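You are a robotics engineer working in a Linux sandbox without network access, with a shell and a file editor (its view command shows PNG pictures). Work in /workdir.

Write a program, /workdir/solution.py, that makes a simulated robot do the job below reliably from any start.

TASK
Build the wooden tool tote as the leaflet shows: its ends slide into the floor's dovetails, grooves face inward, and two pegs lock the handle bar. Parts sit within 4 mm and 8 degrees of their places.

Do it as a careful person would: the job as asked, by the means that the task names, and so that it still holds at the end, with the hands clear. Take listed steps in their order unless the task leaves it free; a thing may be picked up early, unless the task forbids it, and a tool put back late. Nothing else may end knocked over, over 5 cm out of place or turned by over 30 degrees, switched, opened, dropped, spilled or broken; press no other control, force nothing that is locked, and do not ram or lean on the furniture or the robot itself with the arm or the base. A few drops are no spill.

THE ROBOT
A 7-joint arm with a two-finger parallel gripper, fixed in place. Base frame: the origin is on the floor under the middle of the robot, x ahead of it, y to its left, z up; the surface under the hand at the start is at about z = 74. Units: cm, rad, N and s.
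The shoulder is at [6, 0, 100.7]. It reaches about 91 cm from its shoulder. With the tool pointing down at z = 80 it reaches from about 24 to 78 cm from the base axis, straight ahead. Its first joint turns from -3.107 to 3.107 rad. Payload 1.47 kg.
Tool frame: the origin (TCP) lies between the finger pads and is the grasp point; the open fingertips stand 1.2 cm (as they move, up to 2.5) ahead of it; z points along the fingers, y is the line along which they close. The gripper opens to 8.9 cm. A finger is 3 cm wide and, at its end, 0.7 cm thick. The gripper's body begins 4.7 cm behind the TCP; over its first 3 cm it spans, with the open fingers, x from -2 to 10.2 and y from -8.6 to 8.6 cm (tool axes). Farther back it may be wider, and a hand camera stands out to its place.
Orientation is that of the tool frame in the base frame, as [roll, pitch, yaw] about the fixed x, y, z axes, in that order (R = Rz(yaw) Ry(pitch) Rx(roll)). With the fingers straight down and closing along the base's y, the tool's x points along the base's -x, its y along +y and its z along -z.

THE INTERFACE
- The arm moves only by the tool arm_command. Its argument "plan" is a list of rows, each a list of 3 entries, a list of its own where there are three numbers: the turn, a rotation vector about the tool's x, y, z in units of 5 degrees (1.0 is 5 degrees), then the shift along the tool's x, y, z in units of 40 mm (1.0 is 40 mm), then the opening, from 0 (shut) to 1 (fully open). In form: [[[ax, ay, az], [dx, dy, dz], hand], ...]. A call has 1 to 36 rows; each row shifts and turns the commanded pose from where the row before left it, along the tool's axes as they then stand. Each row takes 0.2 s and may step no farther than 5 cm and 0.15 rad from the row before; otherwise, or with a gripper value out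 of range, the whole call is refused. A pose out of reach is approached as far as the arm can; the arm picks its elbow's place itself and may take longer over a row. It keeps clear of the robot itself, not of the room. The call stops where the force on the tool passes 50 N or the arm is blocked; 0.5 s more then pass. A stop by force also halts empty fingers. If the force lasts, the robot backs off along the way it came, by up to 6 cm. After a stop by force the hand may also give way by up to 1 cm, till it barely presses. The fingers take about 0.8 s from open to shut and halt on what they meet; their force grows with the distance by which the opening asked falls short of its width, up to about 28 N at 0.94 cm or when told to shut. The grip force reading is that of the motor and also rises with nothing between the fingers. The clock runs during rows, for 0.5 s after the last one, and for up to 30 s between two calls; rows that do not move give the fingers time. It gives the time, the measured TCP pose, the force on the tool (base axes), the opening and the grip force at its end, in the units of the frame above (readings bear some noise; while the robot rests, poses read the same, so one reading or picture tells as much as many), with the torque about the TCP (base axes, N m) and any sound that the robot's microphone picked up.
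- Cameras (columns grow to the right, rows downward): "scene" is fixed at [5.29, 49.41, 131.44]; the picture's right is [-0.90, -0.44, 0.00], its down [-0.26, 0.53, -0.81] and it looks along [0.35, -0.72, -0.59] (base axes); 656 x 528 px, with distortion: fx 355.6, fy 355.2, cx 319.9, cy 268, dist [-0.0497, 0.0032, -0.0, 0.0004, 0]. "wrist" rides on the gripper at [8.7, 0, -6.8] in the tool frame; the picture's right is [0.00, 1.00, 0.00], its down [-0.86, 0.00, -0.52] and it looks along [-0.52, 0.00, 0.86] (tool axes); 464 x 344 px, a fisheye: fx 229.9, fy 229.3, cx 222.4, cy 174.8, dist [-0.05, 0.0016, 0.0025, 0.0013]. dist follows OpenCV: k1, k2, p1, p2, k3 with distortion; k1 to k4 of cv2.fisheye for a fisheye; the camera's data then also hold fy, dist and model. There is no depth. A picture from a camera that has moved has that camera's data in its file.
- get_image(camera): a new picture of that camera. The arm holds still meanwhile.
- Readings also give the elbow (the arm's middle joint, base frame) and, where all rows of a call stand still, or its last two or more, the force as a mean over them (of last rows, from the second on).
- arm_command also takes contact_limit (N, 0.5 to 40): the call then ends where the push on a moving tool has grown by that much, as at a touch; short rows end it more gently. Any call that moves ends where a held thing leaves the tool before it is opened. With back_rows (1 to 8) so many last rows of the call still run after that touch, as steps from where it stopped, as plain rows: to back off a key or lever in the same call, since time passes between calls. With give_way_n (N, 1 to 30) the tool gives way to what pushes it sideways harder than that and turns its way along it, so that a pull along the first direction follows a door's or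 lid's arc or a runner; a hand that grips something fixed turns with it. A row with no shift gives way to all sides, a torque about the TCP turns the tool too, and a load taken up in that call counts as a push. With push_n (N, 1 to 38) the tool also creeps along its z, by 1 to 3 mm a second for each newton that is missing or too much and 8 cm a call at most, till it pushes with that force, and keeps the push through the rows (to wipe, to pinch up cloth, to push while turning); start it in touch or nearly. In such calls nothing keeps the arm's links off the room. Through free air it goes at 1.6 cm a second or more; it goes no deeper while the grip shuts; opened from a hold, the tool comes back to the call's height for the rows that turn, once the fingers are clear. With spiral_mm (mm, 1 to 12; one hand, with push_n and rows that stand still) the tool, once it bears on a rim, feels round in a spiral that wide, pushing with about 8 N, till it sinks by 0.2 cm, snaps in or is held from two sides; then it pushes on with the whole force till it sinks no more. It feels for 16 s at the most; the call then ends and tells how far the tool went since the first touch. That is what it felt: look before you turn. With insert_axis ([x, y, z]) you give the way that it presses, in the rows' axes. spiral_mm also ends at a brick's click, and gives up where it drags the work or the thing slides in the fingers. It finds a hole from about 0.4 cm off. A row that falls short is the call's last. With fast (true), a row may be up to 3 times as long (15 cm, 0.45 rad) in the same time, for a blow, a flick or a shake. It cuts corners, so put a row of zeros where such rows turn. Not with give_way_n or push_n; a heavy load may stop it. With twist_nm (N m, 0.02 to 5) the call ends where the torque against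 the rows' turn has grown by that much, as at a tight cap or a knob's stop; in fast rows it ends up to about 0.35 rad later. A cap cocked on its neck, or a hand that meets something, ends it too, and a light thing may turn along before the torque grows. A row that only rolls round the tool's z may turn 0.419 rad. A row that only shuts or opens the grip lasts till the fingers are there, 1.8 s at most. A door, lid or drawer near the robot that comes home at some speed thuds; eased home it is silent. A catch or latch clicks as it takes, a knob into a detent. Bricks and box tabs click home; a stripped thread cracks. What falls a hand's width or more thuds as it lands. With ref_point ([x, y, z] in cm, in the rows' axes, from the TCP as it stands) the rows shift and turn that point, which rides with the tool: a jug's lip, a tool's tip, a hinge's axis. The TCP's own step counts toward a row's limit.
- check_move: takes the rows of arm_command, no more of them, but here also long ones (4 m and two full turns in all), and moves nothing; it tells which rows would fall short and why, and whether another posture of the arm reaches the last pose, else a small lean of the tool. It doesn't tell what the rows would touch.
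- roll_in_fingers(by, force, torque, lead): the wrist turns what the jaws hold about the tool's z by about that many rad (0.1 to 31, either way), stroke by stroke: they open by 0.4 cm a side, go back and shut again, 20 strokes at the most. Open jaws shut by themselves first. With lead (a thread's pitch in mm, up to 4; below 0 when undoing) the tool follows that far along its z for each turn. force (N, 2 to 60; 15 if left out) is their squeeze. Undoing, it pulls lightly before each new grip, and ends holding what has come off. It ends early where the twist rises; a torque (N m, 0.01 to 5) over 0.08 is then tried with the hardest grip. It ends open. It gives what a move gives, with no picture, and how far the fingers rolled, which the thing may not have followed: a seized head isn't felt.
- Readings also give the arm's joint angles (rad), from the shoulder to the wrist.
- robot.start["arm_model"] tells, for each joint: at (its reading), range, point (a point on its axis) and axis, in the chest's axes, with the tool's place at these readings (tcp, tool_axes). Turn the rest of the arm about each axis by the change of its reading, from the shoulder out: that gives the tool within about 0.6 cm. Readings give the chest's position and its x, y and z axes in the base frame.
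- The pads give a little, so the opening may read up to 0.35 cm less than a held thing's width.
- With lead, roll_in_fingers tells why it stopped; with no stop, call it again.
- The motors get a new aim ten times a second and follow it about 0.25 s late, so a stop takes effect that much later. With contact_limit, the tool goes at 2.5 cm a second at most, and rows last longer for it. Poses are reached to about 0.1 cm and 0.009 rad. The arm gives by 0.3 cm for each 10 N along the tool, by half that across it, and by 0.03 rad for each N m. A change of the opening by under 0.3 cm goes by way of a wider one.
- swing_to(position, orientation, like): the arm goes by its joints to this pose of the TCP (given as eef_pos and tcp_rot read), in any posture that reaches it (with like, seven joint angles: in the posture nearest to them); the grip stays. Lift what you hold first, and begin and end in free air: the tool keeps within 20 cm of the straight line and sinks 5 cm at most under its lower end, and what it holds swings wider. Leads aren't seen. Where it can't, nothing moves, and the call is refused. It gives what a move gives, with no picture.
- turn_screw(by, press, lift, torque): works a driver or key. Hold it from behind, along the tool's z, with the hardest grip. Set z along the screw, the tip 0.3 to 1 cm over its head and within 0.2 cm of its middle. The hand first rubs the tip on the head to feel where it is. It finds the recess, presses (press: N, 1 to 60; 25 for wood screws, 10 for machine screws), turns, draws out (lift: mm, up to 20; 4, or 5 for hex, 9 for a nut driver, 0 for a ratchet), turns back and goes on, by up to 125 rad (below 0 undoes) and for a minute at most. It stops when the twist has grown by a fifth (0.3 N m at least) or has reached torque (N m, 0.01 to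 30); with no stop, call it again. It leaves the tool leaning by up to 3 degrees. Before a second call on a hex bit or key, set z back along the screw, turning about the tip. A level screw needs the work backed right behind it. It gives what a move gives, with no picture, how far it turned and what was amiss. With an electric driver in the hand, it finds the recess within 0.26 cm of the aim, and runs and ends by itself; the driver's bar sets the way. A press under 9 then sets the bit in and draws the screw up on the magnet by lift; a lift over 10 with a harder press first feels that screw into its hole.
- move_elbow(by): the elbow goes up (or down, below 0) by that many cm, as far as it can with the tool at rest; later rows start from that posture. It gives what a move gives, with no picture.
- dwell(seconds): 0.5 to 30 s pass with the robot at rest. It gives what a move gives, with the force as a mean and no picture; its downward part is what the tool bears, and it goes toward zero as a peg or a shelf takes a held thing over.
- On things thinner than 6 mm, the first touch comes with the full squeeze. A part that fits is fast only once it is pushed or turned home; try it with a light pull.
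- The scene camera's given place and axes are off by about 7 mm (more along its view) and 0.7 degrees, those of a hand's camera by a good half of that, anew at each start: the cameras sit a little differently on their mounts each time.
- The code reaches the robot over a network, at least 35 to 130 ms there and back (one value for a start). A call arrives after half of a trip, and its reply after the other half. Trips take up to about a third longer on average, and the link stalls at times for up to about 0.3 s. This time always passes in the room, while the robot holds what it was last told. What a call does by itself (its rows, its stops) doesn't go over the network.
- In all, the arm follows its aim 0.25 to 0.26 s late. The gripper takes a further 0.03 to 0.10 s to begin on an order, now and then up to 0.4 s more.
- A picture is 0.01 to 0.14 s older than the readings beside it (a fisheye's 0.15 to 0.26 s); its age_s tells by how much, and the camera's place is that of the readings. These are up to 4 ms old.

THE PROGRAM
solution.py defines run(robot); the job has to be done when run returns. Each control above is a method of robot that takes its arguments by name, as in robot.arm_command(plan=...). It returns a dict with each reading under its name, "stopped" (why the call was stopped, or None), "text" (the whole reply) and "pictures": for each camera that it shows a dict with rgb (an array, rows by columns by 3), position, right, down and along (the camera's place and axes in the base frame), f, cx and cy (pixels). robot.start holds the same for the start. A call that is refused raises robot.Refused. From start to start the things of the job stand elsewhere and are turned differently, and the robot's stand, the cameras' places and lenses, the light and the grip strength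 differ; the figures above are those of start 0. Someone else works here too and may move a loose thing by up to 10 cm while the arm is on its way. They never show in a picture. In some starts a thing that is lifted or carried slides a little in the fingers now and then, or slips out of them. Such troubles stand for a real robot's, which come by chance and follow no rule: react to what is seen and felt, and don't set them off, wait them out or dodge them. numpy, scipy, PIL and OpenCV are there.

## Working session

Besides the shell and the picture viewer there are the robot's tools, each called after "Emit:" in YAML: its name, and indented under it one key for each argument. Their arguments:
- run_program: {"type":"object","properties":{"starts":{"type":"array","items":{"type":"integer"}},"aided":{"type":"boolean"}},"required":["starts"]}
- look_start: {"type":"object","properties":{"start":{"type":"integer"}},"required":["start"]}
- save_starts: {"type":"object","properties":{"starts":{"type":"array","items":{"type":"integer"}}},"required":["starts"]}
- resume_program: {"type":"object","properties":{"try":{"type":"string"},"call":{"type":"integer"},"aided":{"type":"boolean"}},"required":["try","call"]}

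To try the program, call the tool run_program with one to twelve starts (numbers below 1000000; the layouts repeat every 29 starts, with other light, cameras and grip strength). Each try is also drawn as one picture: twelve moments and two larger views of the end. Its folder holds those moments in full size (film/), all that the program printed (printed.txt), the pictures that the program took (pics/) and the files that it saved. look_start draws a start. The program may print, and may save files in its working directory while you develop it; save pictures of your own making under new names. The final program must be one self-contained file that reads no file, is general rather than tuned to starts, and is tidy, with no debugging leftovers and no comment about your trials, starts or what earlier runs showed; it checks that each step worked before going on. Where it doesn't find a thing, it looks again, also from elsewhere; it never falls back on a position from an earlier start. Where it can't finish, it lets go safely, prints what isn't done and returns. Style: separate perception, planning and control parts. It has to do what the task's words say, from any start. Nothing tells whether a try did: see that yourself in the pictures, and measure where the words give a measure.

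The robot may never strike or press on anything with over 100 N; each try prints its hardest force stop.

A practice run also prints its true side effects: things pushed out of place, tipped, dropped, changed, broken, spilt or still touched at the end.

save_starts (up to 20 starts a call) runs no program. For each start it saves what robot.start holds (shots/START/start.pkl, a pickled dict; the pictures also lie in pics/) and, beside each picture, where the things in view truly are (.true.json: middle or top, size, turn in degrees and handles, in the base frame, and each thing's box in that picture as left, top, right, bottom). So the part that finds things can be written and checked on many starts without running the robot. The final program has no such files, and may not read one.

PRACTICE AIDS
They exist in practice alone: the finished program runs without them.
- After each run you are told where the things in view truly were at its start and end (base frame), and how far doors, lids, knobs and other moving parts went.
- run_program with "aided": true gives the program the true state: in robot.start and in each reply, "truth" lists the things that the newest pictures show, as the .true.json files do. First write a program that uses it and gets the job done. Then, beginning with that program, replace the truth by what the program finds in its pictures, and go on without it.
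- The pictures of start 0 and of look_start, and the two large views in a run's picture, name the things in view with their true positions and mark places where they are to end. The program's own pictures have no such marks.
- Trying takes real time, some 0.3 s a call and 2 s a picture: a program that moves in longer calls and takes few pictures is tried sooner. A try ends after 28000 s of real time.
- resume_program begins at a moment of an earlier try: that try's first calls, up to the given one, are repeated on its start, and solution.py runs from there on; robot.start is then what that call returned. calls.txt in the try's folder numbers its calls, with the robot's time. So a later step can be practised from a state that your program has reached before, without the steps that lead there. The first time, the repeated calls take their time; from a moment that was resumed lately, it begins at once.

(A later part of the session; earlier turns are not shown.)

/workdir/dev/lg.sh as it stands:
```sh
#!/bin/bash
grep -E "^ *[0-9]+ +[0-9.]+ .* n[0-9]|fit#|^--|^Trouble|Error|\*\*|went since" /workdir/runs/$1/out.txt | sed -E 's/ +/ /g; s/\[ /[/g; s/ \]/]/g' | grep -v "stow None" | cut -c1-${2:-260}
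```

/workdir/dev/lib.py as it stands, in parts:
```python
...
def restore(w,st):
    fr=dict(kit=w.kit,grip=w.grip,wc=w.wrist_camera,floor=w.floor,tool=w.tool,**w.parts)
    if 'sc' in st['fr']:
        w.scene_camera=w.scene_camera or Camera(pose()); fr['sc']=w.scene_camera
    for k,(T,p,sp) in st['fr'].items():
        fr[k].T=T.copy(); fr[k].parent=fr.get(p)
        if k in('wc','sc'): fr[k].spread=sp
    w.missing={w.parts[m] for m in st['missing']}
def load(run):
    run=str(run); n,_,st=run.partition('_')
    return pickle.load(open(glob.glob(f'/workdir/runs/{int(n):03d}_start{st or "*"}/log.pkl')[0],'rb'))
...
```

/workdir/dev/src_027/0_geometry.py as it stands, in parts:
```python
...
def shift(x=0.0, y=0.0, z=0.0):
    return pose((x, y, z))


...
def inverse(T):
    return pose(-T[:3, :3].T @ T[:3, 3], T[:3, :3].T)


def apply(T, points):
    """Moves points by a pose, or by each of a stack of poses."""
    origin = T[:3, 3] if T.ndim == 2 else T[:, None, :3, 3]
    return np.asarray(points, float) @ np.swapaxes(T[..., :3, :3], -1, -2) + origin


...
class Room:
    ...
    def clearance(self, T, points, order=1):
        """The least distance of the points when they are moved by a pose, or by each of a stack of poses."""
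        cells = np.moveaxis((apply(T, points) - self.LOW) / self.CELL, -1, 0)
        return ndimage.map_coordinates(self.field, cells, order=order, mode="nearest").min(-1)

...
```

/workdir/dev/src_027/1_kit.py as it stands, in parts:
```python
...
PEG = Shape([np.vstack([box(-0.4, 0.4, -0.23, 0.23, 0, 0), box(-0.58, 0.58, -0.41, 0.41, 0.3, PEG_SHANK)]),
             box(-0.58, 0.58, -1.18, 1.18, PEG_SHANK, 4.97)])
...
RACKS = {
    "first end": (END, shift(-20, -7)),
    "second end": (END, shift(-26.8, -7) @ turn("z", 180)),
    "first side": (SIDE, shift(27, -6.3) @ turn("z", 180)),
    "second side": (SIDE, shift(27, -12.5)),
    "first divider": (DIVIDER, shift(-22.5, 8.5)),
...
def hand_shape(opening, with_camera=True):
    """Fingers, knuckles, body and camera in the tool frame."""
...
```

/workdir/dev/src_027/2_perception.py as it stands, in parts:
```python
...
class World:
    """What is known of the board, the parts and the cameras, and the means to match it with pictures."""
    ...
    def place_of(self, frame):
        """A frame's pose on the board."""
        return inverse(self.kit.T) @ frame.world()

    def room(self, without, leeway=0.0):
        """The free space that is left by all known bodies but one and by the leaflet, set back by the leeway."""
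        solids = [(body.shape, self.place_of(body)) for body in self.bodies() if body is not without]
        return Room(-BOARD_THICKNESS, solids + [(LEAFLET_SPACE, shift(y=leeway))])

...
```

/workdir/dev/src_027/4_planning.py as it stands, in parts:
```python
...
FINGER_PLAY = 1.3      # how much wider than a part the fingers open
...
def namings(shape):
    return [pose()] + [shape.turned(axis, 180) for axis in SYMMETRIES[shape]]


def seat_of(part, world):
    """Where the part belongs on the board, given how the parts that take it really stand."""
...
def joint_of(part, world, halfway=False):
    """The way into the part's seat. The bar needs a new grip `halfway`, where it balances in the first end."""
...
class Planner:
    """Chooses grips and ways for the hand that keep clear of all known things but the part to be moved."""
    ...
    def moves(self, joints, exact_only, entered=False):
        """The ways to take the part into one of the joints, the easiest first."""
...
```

View /workdir/runs/027_start136/film.png

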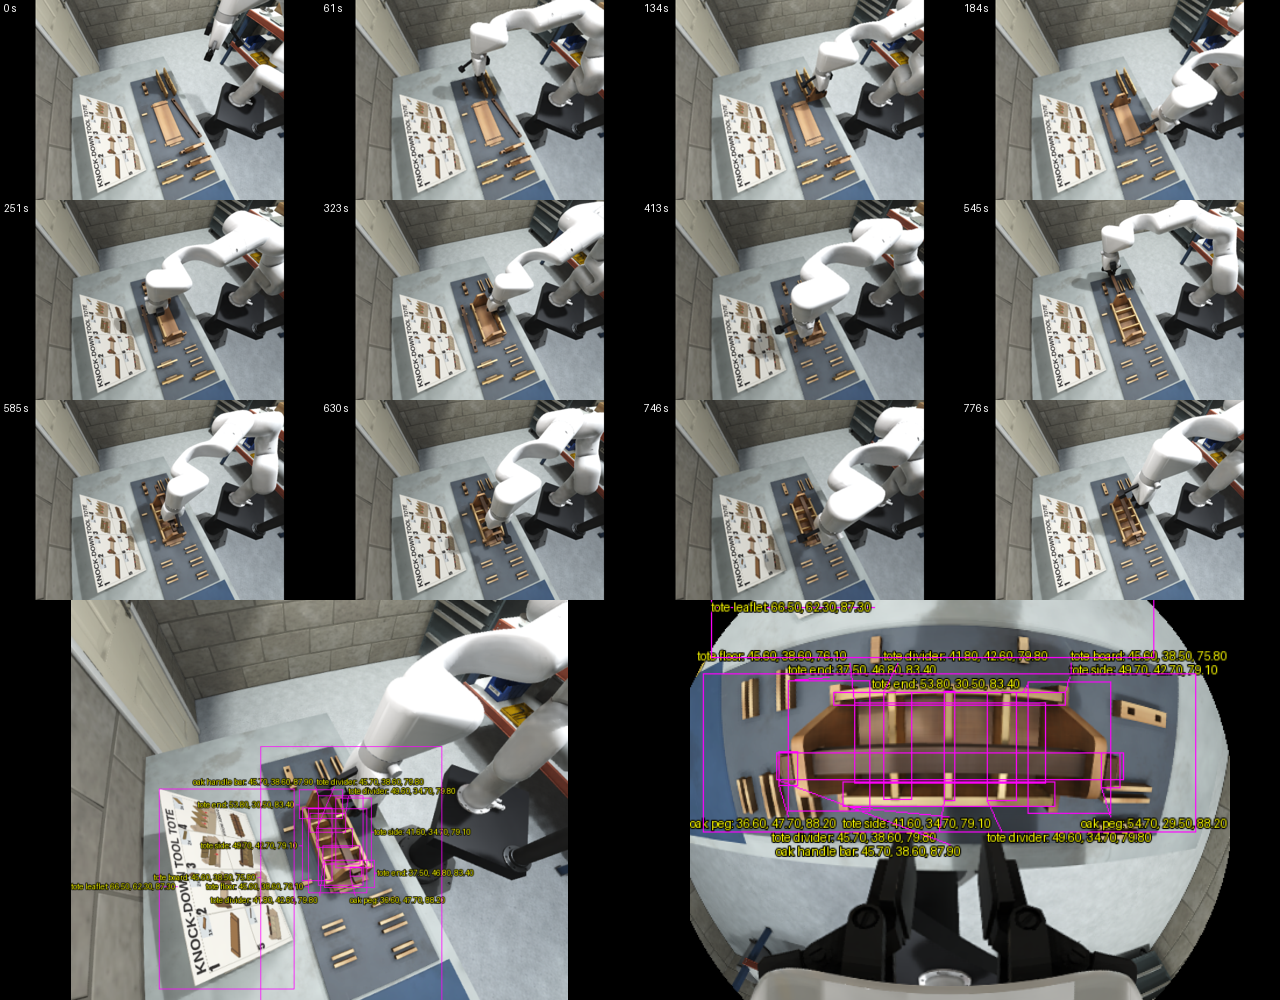

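Emit:
run_program:
  starts: [123,124,125,126,127,128,129,130,131,132,133,134]

```text
start 123: the program ran to its end; ended at 684 s after 246 calls; force stops 0; side effects: none; picture: runs/028_start123/film.png
truly, at the start (base frame, cm): tote end middle [19.4, 47.7, 82.4], turned -45.0 degrees; tote side middle [48.8, 10.6, 78.8], turned -45.0 degrees; oak peg middle [60.5, 25.1, 78.1], turned -45.0 degrees; tote end middle [14.6, 52.5, 82.4], turned 135.0 degrees; tote side middle [53.2, 15.0, 78.8], turned 135.0 degrees; oak peg middle [64.7, 20.9, 78.1], turned -45.0 degrees; tote divider middle [9.9, 57.3, 78.0], turned -45.0 degrees; tote divider middle [28.6, 60.5, 78.0], turned -45.0 degrees; tote divider middle [23.3, 65.8, 78.0], turned -45.0 degrees; oak handle bar middle [46.9, 46.9, 77.4], turned -45.0 degrees; tote floor middle [38.5, 38.5, 76.1], turned -45.0 degrees; tote board middle [38.5, 38.5, 75.8], turned -45.0 degrees
truly, at the end (base frame, cm): tote end middle [46.8, 30.5, 83.4], turned -45.0 degrees; tote side middle [34.5, 34.6, 79.1], turned -45.0 degrees; oak peg middle [47.7, 29.6, 88.2], turned -45.0 degrees; tote end middle [30.4, 46.7, 83.4], turned 135.0 degrees; tote side middle [42.5, 42.7, 79.1], turned 135.0 degrees; oak peg middle [29.4, 47.5, 88.2], turned -44.0 degrees; tote divider middle [34.7, 42.5, 79.8], turned -45.0 degrees; tote divider middle [42.5, 34.7, 79.8], turned -45.0 degrees; tote divider middle [38.6, 38.7, 79.8], turned -45.0 degrees; oak handle bar middle [38.6, 38.5, 87.9], turned -44.0 degrees; tote floor middle [38.6, 38.6, 76.1], turned -45.0 degrees; tote board middle [38.5, 38.5, 75.8], turned -45.0 degrees; tote leaflet middle [54.9, 66.1, 87.3], turned -34.0 degrees
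The tote is built.

start 124: the program ran to its end; ended at 700 s after 247 calls; force stops 0; side effects: none; picture: runs/028_start124/film.png
truly, at the start (base frame, cm): tote end middle [37.5, 30.0, 82.4], turned -90.0 degrees; tote side middle [32.0, -17.0, 78.8], turned -90.0 degrees; oak peg middle [50.5, -15.0, 78.1], turned -90.0 degrees; tote end middle [37.5, 36.8, 82.4], turned 90.0 degrees; tote side middle [38.2, -17.0, 78.8], turned 90.0 degrees; oak peg middle [50.5, -21.0, 78.1], turned -90.0 degrees; tote divider middle [37.5, 43.5, 78.0], turned -90.0 degrees; tote divider middle [53.0, 32.5, 78.0], turned -90.0 degrees; tote divider middle [53.0, 40.0, 78.0], turned -90.0 degrees; oak handle bar middle [56.3, 10.0, 77.4], turned -90.0 degrees; tote floor middle [44.5, 10.0, 76.1], turned -90.0 degrees; tote board middle [44.5, 10.0, 75.8], turned -90.0 degrees
truly, at the end (base frame, cm): tote end middle [44.7, -1.4, 83.4], turned -90.0 degrees; tote side middle [39.0, 10.1, 79.1], turned -90.0 degrees; oak peg middle [44.8, -2.8, 88.2], turned -90.0 degrees; tote end middle [44.6, 21.6, 83.4], turned 90.0 degrees; tote side middle [50.3, 10.2, 79.1], turned 90.0 degrees; oak peg middle [44.6, 22.9, 88.2], turned -90.0 degrees; tote divider middle [44.6, 15.7, 79.8], turned -90.0 degrees; tote divider middle [44.6, 4.6, 79.8], turned -90.0 degrees; tote divider middle [44.6, 10.2, 79.8], turned -90.0 degrees; oak handle bar middle [44.7, 10.1, 87.9], turned -90.0 degrees; tote floor middle [44.5, 10.1, 76.1], turned -90.0 degrees; tote board middle [44.5, 10.0, 75.8], turned -90.0 degrees; tote leaflet middle [75.1, 4.2, 87.3], turned -90.0 degrees
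The tote is built.

start 125: the program ran to its end; ended at 653 s after 242 calls; force stops 0; side effects: none; picture: runs/028_start125/film.png
truly, at the start (base frame, cm): tote end middle [15.9, 51.3, 82.4], turned -45.0 degrees; tote side middle [45.3, 14.1, 78.8], turned -45.0 degrees; oak peg middle [56.9, 28.6, 78.1], turned -45.0 degrees; tote end middle [11.1, 56.1, 82.4], turned 135.0 degrees; tote side middle [49.6, 18.5, 78.8], turned 135.0 degrees; oak peg middle [61.2, 24.4, 78.1], turned -45.0 degrees; tote divider middle [6.4, 60.8, 78.0], turned -45.0 degrees; tote divider middle [25.1, 64.0, 78.0], turned -45.0 degrees; tote divider middle [19.8, 69.3, 78.0], turned -45.0 degrees; oak handle bar middle [43.3, 50.4, 77.4], turned -45.0 degrees; tote floor middle [35.0, 42.1, 76.1], turned -45.0 degrees; tote board middle [35.0, 42.1, 75.8], turned -45.0 degrees
truly, at the end (base frame, cm): tote end middle [43.2, 34.0, 83.4], turned -45.0 degrees; tote side middle [31.1, 38.2, 79.1], turned -45.0 degrees; oak peg middle [44.0, 33.0, 88.2], turned -45.0 degrees; tote end middle [27.0, 50.4, 83.4], turned 135.0 degrees; tote side middle [39.2, 46.2, 79.1], turned 135.0 degrees; oak peg middle [26.0, 51.3, 88.2], turned -45.0 degrees; tote divider middle [31.2, 46.0, 79.8], turned -45.0 degrees; tote divider middle [39.0, 38.2, 79.8], turned -45.0 degrees; tote divider middle [35.1, 42.1, 79.8], turned -45.0 degrees; oak handle bar middle [35.0, 42.2, 87.9], turned -45.0 degrees; tote floor middle [35.1, 42.1, 76.1], turned -45.0 degrees; tote board middle [35.0, 42.1, 75.8], turned -45.0 degrees; tote leaflet middle [48.8, 68.1, 87.3], turned -45.0 degrees
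The tote is built.

start 126: the program ran to its end; ended at 700 s after 245 calls; force stops 0; side effects: none; picture: runs/028_start126/film.png
truly, at the start (base frame, cm): tote end middle [23.0, 51.3, 82.4], turned -45.0 degrees; tote side middle [52.3, 14.1, 78.8], turned -45.0 degrees; oak peg middle [64.0, 28.6, 78.1], turned -45.0 degrees; tote end middle [18.2, 56.1, 82.4], turned 135.0 degrees; tote side middle [56.7, 18.5, 78.8], turned 135.0 degrees; oak peg middle [68.2, 24.4, 78.1], turned -45.0 degrees; tote divider middle [13.4, 60.8, 78.0], turned -45.0 degrees; tote divider middle [32.2, 64.0, 78.0], turned -45.0 degrees; tote divider middle [26.9, 69.3, 78.0], turned -45.0 degrees; oak handle bar middle [50.4, 50.4, 77.4], turned -45.0 degrees; tote floor middle [42.1, 42.1, 76.1], turned -45.0 degrees; tote board middle [42.1, 42.1, 75.8], turned -45.0 degrees; tote leaflet middle [64.4, 61.1, 87.3], turned -37.0 degrees
truly, at the end (base frame, cm): tote end middle [50.3, 34.0, 83.4], turned -45.0 degrees; tote side middle [38.1, 38.1, 79.1], turned -45.0 degrees; oak peg middle [51.2, 33.1, 88.2], turned -45.0 degrees; tote end middle [33.9, 50.2, 83.4], turned 135.0 degrees; tote side middle [46.1, 46.1, 79.1], turned 135.0 degrees; oak peg middle [32.9, 51.0, 88.2], turned -44.0 degrees; tote divider middle [38.2, 45.9, 79.8], turned -45.0 degrees; tote divider middle [46.0, 38.2, 79.8], turned -45.0 degrees; tote divider middle [42.1, 42.1, 79.8], turned -45.0 degrees; oak handle bar middle [42.1, 42.1, 87.9], turned -45.0 degrees; tote floor middle [42.1, 42.1, 76.1], turned -45.0 degrees; tote board middle [42.1, 42.1, 75.8], turned -45.0 degrees; tote leaflet middle [64.4, 61.1, 87.3], turned -37.0 degrees
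The tote is built.

start 127: the program ran to its end; ended at 656 s after 243 calls; force stops 0; side effects: none; picture: runs/028_start127/film.png
truly, at the start (base frame, cm): tote end middle [8.8, 51.3, 82.4], turned -45.0 degrees; tote side middle [38.2, 14.1, 78.8], turned -45.0 degrees; oak peg middle [49.9, 28.6, 78.1], turned -45.0 degrees; tote end middle [4.0, 56.1, 82.4], turned 135.0 degrees; tote side middle [42.6, 18.5, 78.8], turned 135.0 degrees; oak peg middle [54.1, 24.4, 78.1], turned -45.0 degrees; tote divider middle [-0.7, 60.8, 78.0], turned -45.0 degrees; tote divider middle [18.0, 64.0, 78.0], turned -45.0 degrees; tote divider middle [12.7, 69.3, 78.0], turned -45.0 degrees; oak handle bar middle [36.3, 50.4, 77.4], turned -45.0 degrees; tote floor middle [27.9, 42.1, 76.1], turned -45.0 degrees; tote board middle [27.9, 42.1, 75.8], turned -45.0 degrees
truly, at the end (base frame, cm): tote end middle [36.2, 34.1, 83.4], turned -45.0 degrees; tote side middle [24.1, 38.2, 79.1], turned -45.0 degrees; oak peg middle [37.1, 33.1, 88.2], turned -44.0 degrees; tote end middle [19.9, 50.4, 83.4], turned 135.0 degrees; tote side middle [32.1, 46.3, 79.1], turned 135.0 degrees; oak peg middle [18.9, 51.1, 88.2], turned -45.0 degrees; tote divider middle [24.2, 46.1, 79.8], turned -45.0 degrees; tote divider middle [31.9, 38.3, 79.8], turned -45.0 degrees; tote divider middle [28.0, 42.1, 79.8], turned -45.0 degrees; oak handle bar middle [28.0, 42.2, 87.9], turned -45.0 degrees; tote floor middle [28.0, 42.1, 76.1], turned -45.0 degrees; tote board middle [27.9, 42.1, 75.8], turned -45.0 degrees; tote leaflet middle [50.3, 60.3, 87.3], turned -49.0 degrees
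The tote is built.

start 128: the program ran to its end; ended at 804 s after 278 calls; force stops 0; side effects: none; picture: runs/028_start128/film.png
truly, at the start (base frame, cm): tote end middle [8.8, 51.3, 82.4], turned -45.0 degrees; tote side middle [38.2, 14.1, 78.8], turned -45.0 degrees; oak peg middle [49.9, 28.6, 78.1], turned -45.0 degrees; tote end middle [4.0, 56.1, 82.4], turned 135.0 degrees; tote side middle [42.6, 18.5, 78.8], turned 135.0 degrees; oak peg middle [54.1, 24.4, 78.1], turned -45.0 degrees; tote divider middle [-0.7, 60.8, 78.0], turned -45.0 degrees; tote divider middle [18.0, 64.0, 78.0], turned -45.0 degrees; tote divider middle [12.7, 69.3, 78.0], turned -45.0 degrees; oak handle bar middle [17.9, 33.3, 76.2], turned -29.0 degrees; tote floor middle [27.9, 42.1, 76.1], turned -45.0 degrees; tote board middle [27.9, 42.1, 75.8], turned -45.0 degrees; tote leaflet middle [51.3, 60.3, 87.3], turned -44.0 degrees
truly, at the end (base frame, cm): tote end middle [36.2, 34.0, 83.4], turned -45.0 degrees; tote side middle [24.1, 38.2, 79.1], turned -45.0 degrees; oak peg middle [37.0, 33.1, 88.2], turned -45.0 degrees; tote end middle [19.9, 50.4, 83.4], turned 135.0 degrees; tote side middle [32.1, 46.2, 79.1], turned 135.0 degrees; oak peg middle [18.9, 51.2, 88.2], turned -45.0 degrees; tote divider middle [24.2, 46.0, 79.8], turned -45.0 degrees; tote divider middle [31.9, 38.2, 79.8], turned -45.0 degrees; tote divider middle [28.1, 42.1, 79.8], turned -45.0 degrees; oak handle bar middle [28.0, 42.2, 87.9], turned -45.0 degrees; tote floor middle [28.0, 42.1, 76.1], turned -45.0 degrees; tote board middle [27.9, 42.1, 75.8], turned -45.0 degrees; tote leaflet middle [51.3, 60.3, 87.3], turned -44.0 degrees
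** search#21 handle bar True mid [ -0.925 -13.337   0.999] up [-0. -0. -1.] head -164 s0.96 b719  30s
Trouble with the first peg: it slipped in the fingers.
** search#135 first peg True mid [15.908  7.194  2.485] up [-0. -0.  1.] head -1 s0.94 b44  13s
The tote is built.

start 129: the program ran to its end; ended at 676 s after 245 calls; force stops 0; side effects: none; picture: runs/028_start129/film.png
truly, at the start (base frame, cm): tote end middle [19.4, 47.7, 82.4], turned -45.0 degrees; tote side middle [48.8, 10.6, 78.8], turned -45.0 degrees; oak peg middle [60.5, 25.1, 78.1], turned -45.0 degrees; tote end middle [14.6, 52.5, 82.4], turned 135.0 degrees; tote side middle [53.2, 15.0, 78.8], turned 135.0 degrees; oak peg middle [64.7, 20.9, 78.1], turned -45.0 degrees; tote divider middle [9.9, 57.3, 78.0], turned -45.0 degrees; tote divider middle [28.6, 60.5, 78.0], turned -45.0 degrees; tote divider middle [23.3, 65.8, 78.0], turned -45.0 degrees; oak handle bar middle [46.9, 46.9, 77.4], turned -45.0 degrees; tote floor middle [38.5, 38.5, 76.1], turned -45.0 degrees; tote board middle [38.5, 38.5, 75.8], turned -45.0 degrees
truly, at the end (base frame, cm): tote end middle [46.7, 30.4, 83.4], turned -45.0 degrees; tote side middle [34.5, 34.6, 79.1], turned -45.0 degrees; oak peg middle [47.6, 29.5, 88.2], turned -45.0 degrees; tote end middle [30.4, 46.7, 83.4], turned 135.0 degrees; tote side middle [42.6, 42.6, 79.1], turned 135.0 degrees; oak peg middle [29.4, 47.6, 88.2], turned -45.0 degrees; tote divider middle [34.7, 42.5, 79.8], turned -45.0 degrees; tote divider middle [42.5, 34.7, 79.8], turned -45.0 degrees; tote divider middle [38.6, 38.6, 79.8], turned -45.0 degrees; oak handle bar middle [38.5, 38.5, 87.9], turned -45.0 degrees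; tote floor middle [38.6, 38.5, 76.1], turned -45.0 degrees; tote board middle [38.5, 38.5, 75.8], turned -45.0 degrees; tote leaflet middle [61.8, 54.4, 87.3], turned -46.0 degrees
The tote is built.

start 130: the program ran to its end; ended at 908 s after 315 calls; force stops 0; side effects: none; picture: runs/028_start130/film.png
truly, at the start (base frame, cm): tote end middle [15.9, 51.3, 82.4], turned -45.0 degrees; tote side middle [45.3, 14.1, 78.8], turned -45.0 degrees; oak peg middle [56.9, 28.6, 78.1], turned -45.0 degrees; tote end middle [11.1, 56.1, 82.4], turned 135.0 degrees; tote side middle [49.6, 18.5, 78.8], turned 135.0 degrees; oak peg middle [61.2, 24.4, 78.1], turned -45.0 degrees; tote divider middle [6.4, 60.8, 78.0], turned -45.0 degrees; tote divider middle [25.1, 64.0, 78.0], turned -45.0 degrees; tote divider middle [19.8, 69.3, 78.0], turned -45.0 degrees; oak handle bar middle [43.3, 50.4, 77.4], turned -45.0 degrees
truly, at the end (base frame, cm): tote end middle [43.2, 34.1, 83.4], turned -45.0 degrees; tote side middle [31.0, 38.3, 79.1], turned -45.0 degrees; oak peg middle [44.1, 33.2, 88.2], turned 135.0 degrees; tote end middle [26.9, 50.4, 83.4], turned 135.0 degrees; tote side middle [39.1, 46.3, 79.1], turned 135.0 degrees; oak peg middle [25.9, 51.3, 88.2], turned -45.0 degrees; tote divider middle [31.1, 46.1, 79.8], turned -45.0 degrees; tote divider middle [38.9, 38.3, 79.8], turned -45.0 degrees; tote divider middle [35.0, 42.2, 79.8], turned -45.0 degrees; oak handle bar middle [35.0, 42.3, 87.9], turned -45.0 degrees; tote floor middle [35.0, 42.1, 76.1], turned -45.0 degrees; tote board middle [35.0, 42.1, 75.8], turned -45.0 degrees; tote leaflet middle [58.5, 62.1, 87.3], turned -52.0 degrees
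Trouble with the first peg: it slipped in the fingers.
** search#127 first peg True mid [18.574  4.804  0.58 ] up [1. 0. 0.] head 163 s0.88 b47  13s
Trouble with the first peg: it slipped in the fingers.
** search#134 first peg True mid [ -2.231 -11.843   0.58 ] up [-1. -0.  0.] head -38 s0.87 b45  13s
The tote is built.

start 131: the program ran to its end; ended at 704 s after 251 calls; force stops 0; side effects: none; picture: runs/028_start131/film.png
truly, at the start (base frame, cm): tote end middle [42.5, 35.0, 82.4], turned -90.0 degrees; tote side middle [37.0, -12.0, 78.8], turned -90.0 degrees; oak peg middle [55.5, -10.0, 78.1], turned -90.0 degrees; tote end middle [42.5, 41.8, 82.4], turned 90.0 degrees; tote side middle [43.2, -12.0, 78.8], turned 90.0 degrees; oak peg middle [55.5, -16.0, 78.1], turned -90.0 degrees; tote divider middle [42.5, 48.5, 78.0], turned -90.0 degrees; tote divider middle [58.0, 37.5, 78.0], turned -90.0 degrees; tote divider middle [58.0, 45.0, 78.0], turned -90.0 degrees; oak handle bar middle [61.3, 15.0, 77.4], turned -90.0 degrees; tote floor middle [49.5, 15.0, 76.1], turned -90.0 degrees; tote board middle [49.5, 15.0, 75.8], turned -90.0 degrees; tote leaflet middle [80.1, 13.4, 87.3], turned -88.0 degrees
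truly, at the end (base frame, cm): tote end middle [49.7, 3.5, 83.4], turned -90.0 degrees; tote side middle [43.9, 15.0, 79.1], turned -90.0 degrees; oak peg middle [49.6, 2.1, 88.2], turned -90.0 degrees; tote end middle [49.5, 26.5, 83.4], turned 90.0 degrees; tote side middle [55.3, 15.1, 79.1], turned 90.0 degrees; oak peg middle [49.5, 27.9, 88.2], turned -90.0 degrees; tote divider middle [49.5, 20.5, 79.8], turned -90.0 degrees; tote divider middle [49.6, 9.5, 79.8], turned -90.0 degrees; tote divider middle [49.6, 15.0, 79.8], turned -90.0 degrees; oak handle bar middle [49.5, 15.0, 87.9], turned -90.0 degrees; tote floor middle [49.5, 15.0, 76.1], turned -90.0 degrees; tote board middle [49.5, 15.0, 75.8], turned -90.0 degrees; tote leaflet middle [80.1, 13.4, 87.3], turned -88.0 degrees
The tote is built.

start 132: the program ran to its end; ended at 980 s after 371 calls; force stops 0; side effects: none; picture: runs/028_start132/film.png
truly, at the start (base frame, cm): tote end middle [37.5, 25.0, 82.4], turned -90.0 degrees; tote side middle [32.0, -22.0, 78.8], turned -90.0 degrees; oak peg middle [50.5, -20.0, 78.1], turned -90.0 degrees; tote end middle [37.5, 31.8, 82.4], turned 90.0 degrees; tote side middle [38.2, -22.0, 78.8], turned 90.0 degrees; oak peg middle [50.5, -26.0, 78.1], turned -90.0 degrees; tote divider middle [37.5, 38.5, 78.0], turned -90.0 degrees; tote divider middle [53.0, 27.5, 78.0], turned -90.0 degrees; tote divider middle [53.0, 35.0, 78.0], turned -90.0 degrees; oak handle bar middle [59.3, -5.6, 76.2], turned 90.0 degrees; tote floor middle [44.5, 5.0, 76.1], turned -90.0 degrees; tote board middle [44.5, 5.0, 75.8], turned -90.0 degrees; tote leaflet middle [72.8, 4.0, 87.3], turned -93.0 degrees
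truly, at the end (base frame, cm): tote end middle [44.7, -6.5, 83.4], turned -90.0 degrees; tote side middle [39.0, 5.0, 79.1], turned -90.0 degrees; oak peg middle [44.7, -7.8, 88.2], turned -91.0 degrees; tote end middle [44.6, 16.5, 83.4], turned 90.0 degrees; tote side middle [50.3, 5.0, 79.1], turned 90.0 degrees; oak peg middle [50.5, -25.9, 78.1], turned -90.0 degrees; tote divider middle [44.5, 10.5, 79.8], turned -90.0 degrees; tote divider middle [44.6, -0.5, 79.8], turned -90.0 degrees; tote divider middle [44.6, 5.0, 79.8], turned -90.0 degrees; oak handle bar middle [44.7, 5.0, 87.9], turned 90.0 degrees; tote floor middle [44.6, 5.0, 76.1], turned -90.0 degrees; tote board middle [44.5, 5.0, 75.8], turned -90.0 degrees; tote leaflet middle [72.8, 4.0, 87.3], turned -93.0 degrees
** search#21 handle bar True mid [10.627 14.789  1.   ] up [ 0. -0. -1.] head 0 s0.94 b369  27s
Trouble with the second divider: it slipped in the fingers.
** search#84 second divider True mid [-20.393   6.958   2.835] up [ 0. -0.  1.] head -180 s0.91 b107  10s
Giving up: the second peg is not in its place.
Not done: second peg.

start 133: the program ran to its end; ended at 763 s after 263 calls; force stops 0; side effects: none; picture: runs/028_start133/film.png
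truly, at the start (base frame, cm): tote end middle [8.8, 58.3, 82.4], turned -45.0 degrees; tote side middle [38.2, 21.2, 78.8], turned -45.0 degrees; oak peg middle [49.9, 35.7, 78.1], turned -45.0 degrees; tote end middle [4.0, 63.1, 82.4], turned 135.0 degrees; tote side middle [42.6, 25.6, 78.8], turned 135.0 degrees; oak peg middle [54.1, 31.5, 78.1], turned -45.0 degrees; tote divider middle [-0.7, 67.9, 78.0], turned -45.0 degrees; tote divider middle [18.0, 71.1, 78.0], turned -45.0 degrees; tote divider middle [12.7, 76.4, 78.0], turned -45.0 degrees; oak handle bar middle [36.3, 57.5, 77.4], turned -45.0 degrees
truly, at the end (base frame, cm): tote end middle [36.0, 41.0, 83.4], turned -45.0 degrees; tote side middle [23.8, 45.2, 79.1], turned -45.0 degrees; oak peg middle [36.9, 40.0, 88.2], turned -45.0 degrees; tote end middle [19.7, 57.3, 83.4], turned 135.0 degrees; tote side middle [31.8, 53.2, 79.1], turned 135.0 degrees; oak peg middle [18.8, 58.3, 88.2], turned -45.0 degrees; tote divider middle [23.9, 53.1, 79.8], turned -45.0 degrees; tote divider middle [31.8, 45.3, 79.8], turned -45.0 degrees; tote divider middle [27.8, 49.2, 79.8], turned -45.0 degrees; oak handle bar middle [27.8, 49.1, 87.9], turned -45.0 degrees; tote floor middle [27.9, 49.1, 76.1], turned -45.0 degrees; tote board middle [27.9, 49.1, 75.8], turned -45.0 degrees; tote leaflet middle [46.3, 71.8, 87.3], turned -47.0 degrees
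The tote is built.

start 134: the program ran to its end; ended at 668 s after 246 calls; force stops 0; side effects: none; picture: runs/028_start134/film.png
truly, at the start (base frame, cm): tote end middle [19.4, 40.7, 82.4], turned -45.0 degrees; tote side middle [48.8, 3.5, 78.8], turned -45.0 degrees; oak peg middle [60.5, 18.0, 78.1], turned -45.0 degrees; tote end middle [14.6, 45.5, 82.4], turned 135.0 degrees; tote side middle [53.2, 7.9, 78.8], turned 135.0 degrees; oak peg middle [64.7, 13.8, 78.1], turned -45.0 degrees; tote divider middle [9.9, 50.2, 78.0], turned -45.0 degrees; tote divider middle [28.6, 53.4, 78.0], turned -45.0 degrees; tote divider middle [23.3, 58.7, 78.0], turned -45.0 degrees; oak handle bar middle [46.9, 39.8, 77.4], turned -45.0 degrees; tote floor middle [38.5, 31.5, 76.1], turned -45.0 degrees
truly, at the end (base frame, cm): tote end middle [46.6, 23.3, 83.4], turned -45.0 degrees; tote side middle [34.5, 27.5, 79.1], turned -45.0 degrees; oak peg middle [47.5, 22.4, 88.2], turned -45.0 degrees; tote end middle [30.5, 39.7, 83.4], turned 135.0 degrees; tote side middle [42.5, 35.5, 79.1], turned 135.0 degrees; oak peg middle [29.5, 40.5, 88.2], turned -46.0 degrees; tote divider middle [34.6, 35.4, 79.8], turned -45.0 degrees; tote divider middle [42.4, 27.6, 79.8], turned -45.0 degrees; tote divider middle [38.6, 31.5, 79.8], turned -45.0 degrees; oak handle bar middle [38.5, 31.4, 87.9], turned -45.0 degrees; tote floor middle [38.6, 31.5, 76.1], turned -45.0 degrees; tote board middle [38.5, 31.5, 75.8], turned -45.0 degrees; tote leaflet middle [64.2, 45.8, 87.3], turned -43.0 degrees
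The tote is built.
```

```bash
cd /workdir; dev/lg.sh 028_start132 210 | sed -n '/choose first peg/,$p' | sed -n '/choose second peg/,$p' | head -48
```

```text
** choose second peg exact None checks 0 0.1s
** choose second peg stow w1.2 (31.0 6.0 5.3 f90 t-0,0) -> (25.0 6.0 5.4 f90 t0,0) checks 1 0.3s
236 696.8 hover<approach n12 at [30.91 6.06 9.45] e[-0.06 0.03 0.13 | 0 -5 -1] F [-0.2 -1. -0.4] M [0.01 -0. -0.01] w 2.48 
 fit#138 inspect kit[-0.01 -0.02 -0.00 | -0 -0 -1] second peg [0.01 -0.03 0.00 | 0 -0 5] s0.88 b20 floor s0.91 fit s0.92
238 700.3 pick<stow n13 at [31.1 5.99 5.26] e[0.10 -0.00 -0.05 | 0 -5 3] F [0.3 0.4 -0.] M [-0.01 -0.02 -0.01] w 2.48 co=5 
239 701.3 set_opening<grip n1 at [31.08 5.92 5.27] e[0.08 -0.07 -0.04 | 2 2 -2] F [-0.6 0.5 -0.8] M [0.03 0.02 -0.03] w 1.21 
240 704.3 carry<stow n11 at [31.08 6.05 9.99] e[0.08 0.06 -0.07 | 2 0 -2] F [0.3 -0.3 -0.5] M [0.02 -0.02 -0.03] w 1.21 co=8 
241 708.4 carry<stow n13 at [25.07 5.94 9.87] e[0.07 0.02 -0.05 | -0 2 -5] F [1.4 -0.5 -0.1] M [0.02 -0.02 -0.05] w 1.21 co=4 
242 711.5 carry<stow n11 at [25.04 5.92 8.12] e[0.04 -0.00 -0.05 | -0 2 -5] F [-0. -0.2 0.1] M [0.02 -0.04 0.01] w 1.21 co=4 
 fit#141 check_hold kit[-0.00 0.02 0.02 | -0 -0 0] grip[0.05 0.00 -0.06 | 0 -2 -0] second peg [-5.96 -0.07 2.84 | 0 1 -6] s0.87 b17 floor s0.93 fit s0.97
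245 718.9 slide<stow n23 at [25.08 5.94 5.35] e[0.08 -0.01 -0.01 | 0 1 3] F [-0.3 0.4 -0.3] M [-0.02 -0.01 0.02] w 1.21 co=4.0 
246 721.3 let_go<stow n8 at [25.07 5.95 10.27] e[0.06 0.00 -0.09 | 2 0 2] F [-0.4 -0.1 0.1] M [0.04 -0.04 -0.] w 2.55 
 fit#143 inspect kit[-0.00 0.01 0.00 | -0 -0 -0] second peg [-5.91 -0.05 0.00 | 0 -0 1] s0.89 b20 floor s0.89 fit s0.96
** choose second peg exact None checks 0 0.1s
** choose second peg stow w1.2 (25.1 6.0 5.3 f90 t-0,-0) -> (31.0 6.0 5.4 f90 t0,0) checks 1 0.3s
249 724.9 hover<approach n11 at [24.88 5.92 9.25] e[-0.22 -0.05 -0.06 | 4 0 1] F [0.6 -0.1 -0.3] M [-0.01 -0.01 0.02] w 2.55 
 fit#145 inspect kit[0.01 0.03 0.00 | -0 -0 -1] second peg [-5.93 -0.05 0.00 | 0 -0 -5] s0.90 b21 floor s0.92 fit s0.96
251 728.5 pick<stow n13 at [25.23 6. 5.26] e[0.17 0.03 -0.05 | -5 -4 -2] F [0.1 0.2 1.] M [0.03 -0.02 0.01] w 2.55 co=5 
252 729.7 set_opening<grip n1 at [25.06 6.03 5.29] e[-0.00 0.06 -0.02 | -4 0 1] F [-3.1 0.6 1.1] M [-0.02 0.11 0.01] w 1.17 
253 732.6 carry<stow n11 at [25.25 6.03 10.01] e[0.19 0.06 -0.05 | -4 -4 -2] F [0.8 0.6 -0.] M [0.02 -0. -0.02] w 1.17 co=8 
254 736.9 carry<stow n12 at [31.13 6.06 9.88] e[0.13 0.00 -0.06 | -2 -4 -6] F [0.8 0.4 -0.] M [-0.03 0.01 0.02] w 1.17 co=4 
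255 739.4 carry<stow n10 at [31.21 6.06 8.16] e[0.21 0.00 -0.03 | -2 -4 -6] F [-0.8 -0.4 -0.1] M [-0.04 0.03 0.01] w 1.17 co=4 
 fit#148 check_hold kit[0.00 -0.06 -0.00 | -0 0 1] grip[-0.06 -0.01 -0.02 | 0 4 -0] second peg [0.22 0.01 2.88 | -0 -4 -7] s0.89 b17 floor s0.86 fit s0.89
258 746.9 slide<stow n23 at [31.03 6.12 5.42] e[0.03 0.06 0.03 | -1 -4 1] F [-0.2 -0.5 -0.2] M [-0.01 -0.03 0.01] w 1.17 co=4.0 
259 749.2 let_go<stow n7 at [31.01 6.11 9.35] e[0.02 0.05 -0.04 | -1 3 3] F [0.4 -0.1 -0.] M [-0.01 0.02 -0.02] w 2.54 
 fit#150 inspect kit[-0.02 0.01 -0.00 | -0 0 -0] second peg [0.06 -0.01 0.00 | 0 -0 -4] s0.90 b21 floor s0.89 fit s0.90
** choose second peg exact None checks 0 0.1s
** choose second peg stow w1.2 (31.1 6.0 5.3 f90 t-0,-0) -> (25.0 6.0 5.4 f90 t0,0) checks 1 0.3s
262 752.8 hover<approach n11 at [30.95 5.76 9.4] e[-0.11 -0.25 0.09 | -3 1 -3] F [0.9 -0.5 0.1] M [0. 0.03 -0.02] w 2.54 
 fit#152 inspect kit[0.02 0.02 -0.03 | -0 0 -0] second peg [0.05 0.06 0.00 | 0 -0 -8] s0.82 b17 floor s0.90 fit s0.89
264 756.3 pick<stow n13 at [31.14 6.28 5.22] e[0.09 0.21 -0.09 | -3 1 2] F [-0.2 0.2 0.3] M [0.01 -0.02 -0.02] w 2.54 co=5 
265 757.5 set_opening<grip n1 at [31.09 6.3 5.21] e[0.04 0.23 -0.10 | 0 -4 4] F [-2.9 1.1 -0.5] M [0.03 0.06 0.01] w 1.20 
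266 760.4 carry<stow n11 at [31.17 6.25 9.85] e[0.11 0.19 0.04 | 0 -4 4] F [-1. 0.6 -0.4] M [-0.01 -0.06 0.04] w 1.20 co=8 
267 764.6 carry<stow n13 at [25.1 6.31 9.81] e[0.10 0.08 -0.05 | 0 -4 4] F [0.2 -1.2 0.9] M [0.03 -0.01 -0.] w 1.20 co=4 
268 767.2 carry<stow n10 at [25.21 6.49 8.11] e[0.21 0.26 -0.00 | 0 -4 4] F [-1. 0. -0.2] M [-0. 0.01 -0.01] w 1.20 co=4 
 fit#155 check_hold kit[-0.01 -0.02 0.01 | -0 -0 1] grip[-0.25 0.00 -0.10 | -0 -1 0] second peg [-5.76 0.23 2.90 | 1 -4 2] s0.76 b9 floor s0.92 fit s0.96
 ** refit second peg [-0.02 0.00 0.01 | -0 -3 0] s0.84 b16 1.5s
271 773.2 slide<stow n22 at [24.91 6.32 6.75] e[-0.08 0.07 1.44 | -0 -4 3] F [0.9 0.3 0.7] M [0.02 -0.04 0.01] w 1.20 co=4.0 stopped in row 16: TOUCH 
272 778.2 feel_round<slide n1 at [24.94 6.28 5.2] e[-0.06 0.03 -1.55 | -2 -4 3] F [-1. 0.6 0.4] M [0.02 0.05 0.01] w 1.20 pu=3 sp=3.0 in=[-0.0, 0.0, 1.0] stopped in row 1: it sank and bears again, or is held fr
273 779.2 slide<stow n2 at [24.99 6.21 5.28] e[-0.01 -0.04 -0.03 | -0 -4 3] F [0.9 0.2 0.3] M [0.02 -0.02 -0.01] w 1.20 co=4.0 
274 781.8 let_go<stow n8 at [24.98 6.21 10.34] e[0.00 -0.04 0.03 | -0 -4 3] F [0.6 0.3 -0.] M [0. 0.1 0.01] w 2.49 
 fit#157 inspect kit[0.02 0.03 0.00 | -0 -0 -1] second peg [-6.00 -0.11 0.00 | 0 -0 6] s0.89 b20 floor s0.93 fit s0.95
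** choose second peg exact None checks 0 0.1s
** choose second peg stow w1.2 (25.0 5.9 5.3 f90 t0,-0) -> (31.0 6.0 5.4 f90 t0,0) checks 1 0.3s
277 785.4 hover<approach n11 at [24.97 6.08 9.36] e[-0.04 0.18 0.05 | 3 1 -2] F [0.2 -0.6 0.2] M [0.01 -0.02 -0.] w 2.49 
 fit#159 inspect kit[-0.01 -0.04 0.02 | -0 -0 1] second peg [-6.00 -0.07 -0.00 | 0 0 11] s0.88 b21 floor s0.90 fit s0.95
279 788.9 pick<stow n13 at [25.05 5.86 5.28] e[0.05 -0.09 -0.03 | 4 2 1] F [-0.1 0.2 -0.1] M [-0.01 -0.03 -0.02] w 2.49 co=5 
280 790.1 set_opening<grip n1 at [25.04 5.86 5.28] e[0.04 -0.09 -0.03 | 4 2 1] F [0. 0.7 -0.2] M [0.02 -0. -0.02] w 1.20 
```

```bash
cd /workdir; dev/lg.sh 028_start132 200 | grep "choose second peg" | cut -c1-160 | head -30
```

```text
** choose second peg exact None checks 0 0.1s
** choose second peg stow w1.2 (31.0 6.0 5.3 f90 t-0,0) -> (25.0 6.0 5.4 f90 t0,0) checks 1 0.3s
** choose second peg exact None checks 0 0.1s
** choose second peg stow w1.2 (25.1 6.0 5.3 f90 t-0,-0) -> (31.0 6.0 5.4 f90 t0,0) checks 1 0.3s
** choose second peg exact None checks 0 0.1s
** choose second peg stow w1.2 (31.1 6.0 5.3 f90 t-0,-0) -> (25.0 6.0 5.4 f90 t0,0) checks 1 0.3s
** choose second peg exact None checks 0 0.1s
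** choose second peg stow w1.2 (25.0 5.9 5.3 f90 t0,-0) -> (31.0 6.0 5.4 f90 t0,0) checks 1 0.3s
** choose second peg exact None checks 0 0.1s
** choose second peg stow w1.2 (31.1 6.1 5.3 f90 t0,-0) -> (25.0 6.0 5.4 f90 t0,0) checks 1 0.3s
** choose second peg exact None checks 0 0.1s
** choose second peg stow w1.2 (25.0 5.9 5.3 f90 t0,-0) -> (31.0 6.0 5.4 f90 t0,0) checks 1 0.2s
** choose second peg exact None checks 0 0.1s
** choose second peg stow w1.2 (31.0 6.1 5.3 f90 t0,-0) -> (25.0 6.0 5.4 f90 t0,0) checks 1 0.3s
** choose second peg exact None checks 0 0.1s
** choose second peg stow w1.2 (25.0 5.9 5.3 f90 t0,-0) -> (31.0 6.0 5.4 f90 t0,0) checks 1 0.3s
** choose second peg exact None checks 0 0.1s
** choose second peg stow w1.2 (31.1 6.0 5.3 f90 t-0,-0) -> (25.0 6.0 5.4 f90 t0,0) checks 1 0.3s
** choose second peg exact None checks 0 0.1s
** choose second peg stow w1.2 (25.0 5.9 5.3 f90 t-0,-0) -> (31.0 6.0 5.4 f90 t0,0) checks 1 0.3s
```

```bash
cd /workdir/dev; cat lib.py | head -60; sed -n 1,30p t_peg.py
```

```text
import glob,pickle,time,json
exec(''.join(open(f).read() for f in sorted(glob.glob('/workdir/src/[0-9]*.py'))))
from geo import sheet
np.set_printoptions(linewidth=200,suppress=True,precision=3)
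def tool_of(d): return pose(d['eef_pos'],Rotation.from_euler('xyz',d['tcp_rot']).as_matrix())
def overlay(w,view,sc=2,bodies=None,label='',hand=False,crop=None):
    im=cv2.resize(view.rgb[...,::-1].astype(np.uint8),None,fx=sc,fy=sc,interpolation=cv2.INTER_CUBIC)
    for e in w.edges(view,bodies or w.bodies(),2):
        good=e.found&(abs(e.misses())<1)
        for p,g in zip(e.uv,good):
            cv2.circle(im,tuple(int(round(c)) for c in (p+.5)*sc-.5),1 if sc>1.6 else 0,(0,255,0) if g else (0,0,255),-1)
    if hand:
        s=view.hand
        for p in view.project(apply(view.tool,s.points)): cv2.circle(im,tuple(int(round(c)) for c in (p+.5)*sc-.5),0,(255,255,0),-1)
    if crop: im=im[int(crop[2]*sc):int(crop[3]*sc),int(crop[0]*sc):int(crop[1]*sc)].copy()
    cv2.putText(im,label,(10,25),0,.7,(255,0,255),2)
    return im
def truth_kit(s):
    for t in json.load(open(f'/workdir/shots/{s}/pics/000_scene.true.json'))['things']:
        if t['name']=='tote end' and t['yaw']<0:
            T=shift(*t['centre'][:2],75.2)@turn('z',t['yaw']); return T@shift(20,7)
def restore(w,st):
    fr=dict(kit=w.kit,grip=w.grip,wc=w.wrist_camera,floor=w.floor,tool=w.tool,**w.parts)
    if 'sc' in st['fr']:
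        w.scene_camera=w.scene_camera or Camera(pose()); fr['sc']=w.scene_camera
    for k,(T,p,sp) in st['fr'].items():
        fr[k].T=T.copy(); fr[k].parent=fr.get(p)
        if k in('wc','sc'): fr[k].spread=sp
    w.missing={w.parts[m] for m in st['missing']}
def load(run):
    run=str(run); n,_,st=run.partition('_')
    return pickle.load(open(glob.glob(f'/workdir/runs/{int(n):03d}_start{st or "*"}/log.pkl')[0],'rb'))
def at_fit(L,i,when='after'):
    w=World(); restore(w,L[i][when])
    return w,[w.view(L[j]['pic'],L[j]['tool'],L[j]['opening']) for j in L[i]['views']]
def grid(ims,n,out='/workdir/dev/sheet.png'):
    H=max(i.shape[0] for i in ims); W=max(i.shape[1] for i in ims)
    ims=[cv2.copyMakeBorder(i,0,H-i.shape[0],0,W-i.shape[1],0) for i in ims]
    while len(ims)%n: ims.append(0*ims[0])
    cv2.imwrite(out,np.vstack([np.hstack(ims[k:k+n]) for k in range(0,len(ims),n)]))
from lib import *
ims=[]
for run,i in (('17_8',149),('17_8',158),('18_2',152),('19_16',144),('19_19',162),('19_20',180),('19_20',189),('18_4',204)):
    L=load(run); w,V=at_fit(L,i,'before'); v=V[0]
    p=[p for p in w.parts.values() if p.parent is w.grip][0]
    w.tool.T=v.tool; x0,y0=172,150
    im=cv2.resize((255*(v.rgb[y0:y0+120,x0:x0+90,::-1]/255)**0.5).astype(np.uint8),None,fx=5,fy=5,interpolation=cv2.INTER_CUBIC)
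    for e in w.edges(v,[p],2):
        for q in e.uv: cv2.circle(im,tuple(int(round(c)) for c in (q+.5-(x0,y0))*5-.5),1,(0,255,0),-1)
    ims.append(im)
grid(ims,4)
```

```bash
cd /workdir/dev; cat > t_pegfit.py <<'E'
from lib import *
import sys
rows=[]
for d in sorted(glob.glob('/workdir/runs/'+sys.argv[1])):
    L=pickle.load(open(d+'/log.pkl','rb'))
    for name in ('first peg','second peg'):
        idx=[i for i,v in enumerate(L) if v['kind']=='fit' and v['after']['fr'][name][1]=='grip']
        if not idx: continue
        i=max(j for j in range(idx[0]) if L[j]['kind']=='fit' and j<idx[0]-2)
        w=World(); restore(w,L[i]['after']); p=w.parts[name]; p.T=RACKS[name][1]; p.parent=w.kit; w.missing.discard(p)
        J=joint_of(p,w); pl=Planner(w,p); seat=seat_of(p,w)
        def best(goal):
            b=(-9,-9); n=0
            for grips,areas,width,exact in pl.holds:
                if not exact: continue
                skin=np.vstack([hand_shape(o).skin for o in (width,width+FINGER_PLAY)]); f=skin[:,2]>-2
                for nm in namings(PEG):
                    T=goal@inverse(nm)@grips
                    a,c=pl.room.clearance(T,skin[f])-0.12,pl.room.clearance(T,skin[~f])-0.4
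                    k=np.argmax(np.minimum(a,c)); n+=(np.minimum(a,c)>0).sum()
                    if min(a[k],c[k])>min(b): b=(a[k],c[k])
            return '%5.2f %5.2f n%-2d'%(*b,n)
        e=w.place_of(w.parts[name.replace('peg','end')])
        print(d[-12:],name[:3],'seat',np.round(seat[:2,3],2),'end %.2f'%apply(e,(0,0,14.5))[0],'new',best(J.goal),'old',best(shift(z=1.65)@seat),'moves',len(list(itertools.islice(pl.moves([J],True),3))))
E
python3 t_pegfit.py '028*'
```

```text
028_start123 fir seat [12.84  0.04] end 11.51 new  0.11  2.60 n5  old  0.11  2.60 n5  moves 3
028_start123 sec seat [-12.75  -0.07] end -11.54 new  0.09  2.60 n5  old  0.09  2.60 n6  moves 3
028_start124 fir seat [12.73  0.18] end 11.48 new  0.07  2.60 n4  old  0.07  2.60 n4  moves 3
028_start124 sec seat [-12.86   0.06] end -11.56 new  0.08  2.60 n4  old  0.08  2.60 n4  moves 3
028_start125 fir seat [12.79 -0.03] end 11.49 new  0.12  2.60 n5  old  0.12  2.60 n6  moves 3
028_start125 sec seat [-12.89   0.1 ] end -11.49 new  0.04  2.60 n4  old  0.04  2.60 n4  moves 3
028_start126 fir seat [12.82  0.02] end 11.46 new  0.10  2.60 n5  old  0.10  2.60 n5  moves 3
028_start126 sec seat [-12.78  -0.14] end -11.53 new  0.07  2.60 n4  old  0.07  2.60 n4  moves 3
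028_start127 fir seat [12.72  0.13] end 11.50 new  0.10  2.60 n5  old  0.10  2.60 n5  moves 3
028_start127 sec seat [-12.82   0.09] end -11.55 new  0.06  2.60 n4  old  0.06  2.60 n4  moves 3
028_start128 fir seat [12.69  0.02] end 11.52 new  0.09  2.60 n5  old  0.09  2.60 n5  moves 3
028_start128 sec seat [-12.88   0.09] end -11.52 new  0.05  2.60 n4  old  0.05  2.60 n4  moves 3
028_start129 fir seat [12.85 -0.01] end 11.47 new  0.11  2.60 n5  old  0.11  2.60 n5  moves 3
028_start129 sec seat [-12.82  -0.06] end -11.51 new  0.06  2.60 n4  old  0.06  2.60 n4  moves 3
028_start130 fir seat [12.78  0.18] end 11.52 new  0.11  2.60 n5  old  0.11  2.60 n5  moves 3
028_start130 sec seat [-12.96   0.14] end -11.52 new  0.05  2.60 n4  old  0.05  2.60 n4  moves 3
028_start131 fir seat [12.88  0.16] end 11.54 new  0.11  2.60 n5  old  0.11  2.60 n5  moves 3
028_start131 sec seat [-12.76  -0.02] end -11.44 new  0.04  2.60 n4  old  0.04  2.60 n4  moves 3
028_start132 fir seat [12.82  0.21] end 11.55 new  0.16  2.60 n5  old  0.16  2.60 n5  moves 3
028_start132 sec seat [-12.81   0.05] end -11.47 new -0.02  2.60 n0  old -0.02  2.60 n0  moves 0
028_start133 fir seat [12.72 -0.05] end 11.50 new  0.14  2.60 n6  old  0.14  2.60 n6  moves 3
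028_start133 sec seat [-12.91  -0.04] end -11.54 new  0.02  2.60 n4  old  0.02  2.60 n4  moves 3
028_start134 fir seat [12.89 -0.15] end 11.51 new  0.08  2.60 n4  old  0.08  2.60 n4  moves 3
028_start134 sec seat [-12.75  -0.  ] end -11.54 new  0.09  2.60 n5  old  0.09  2.60 n5  moves 3
```

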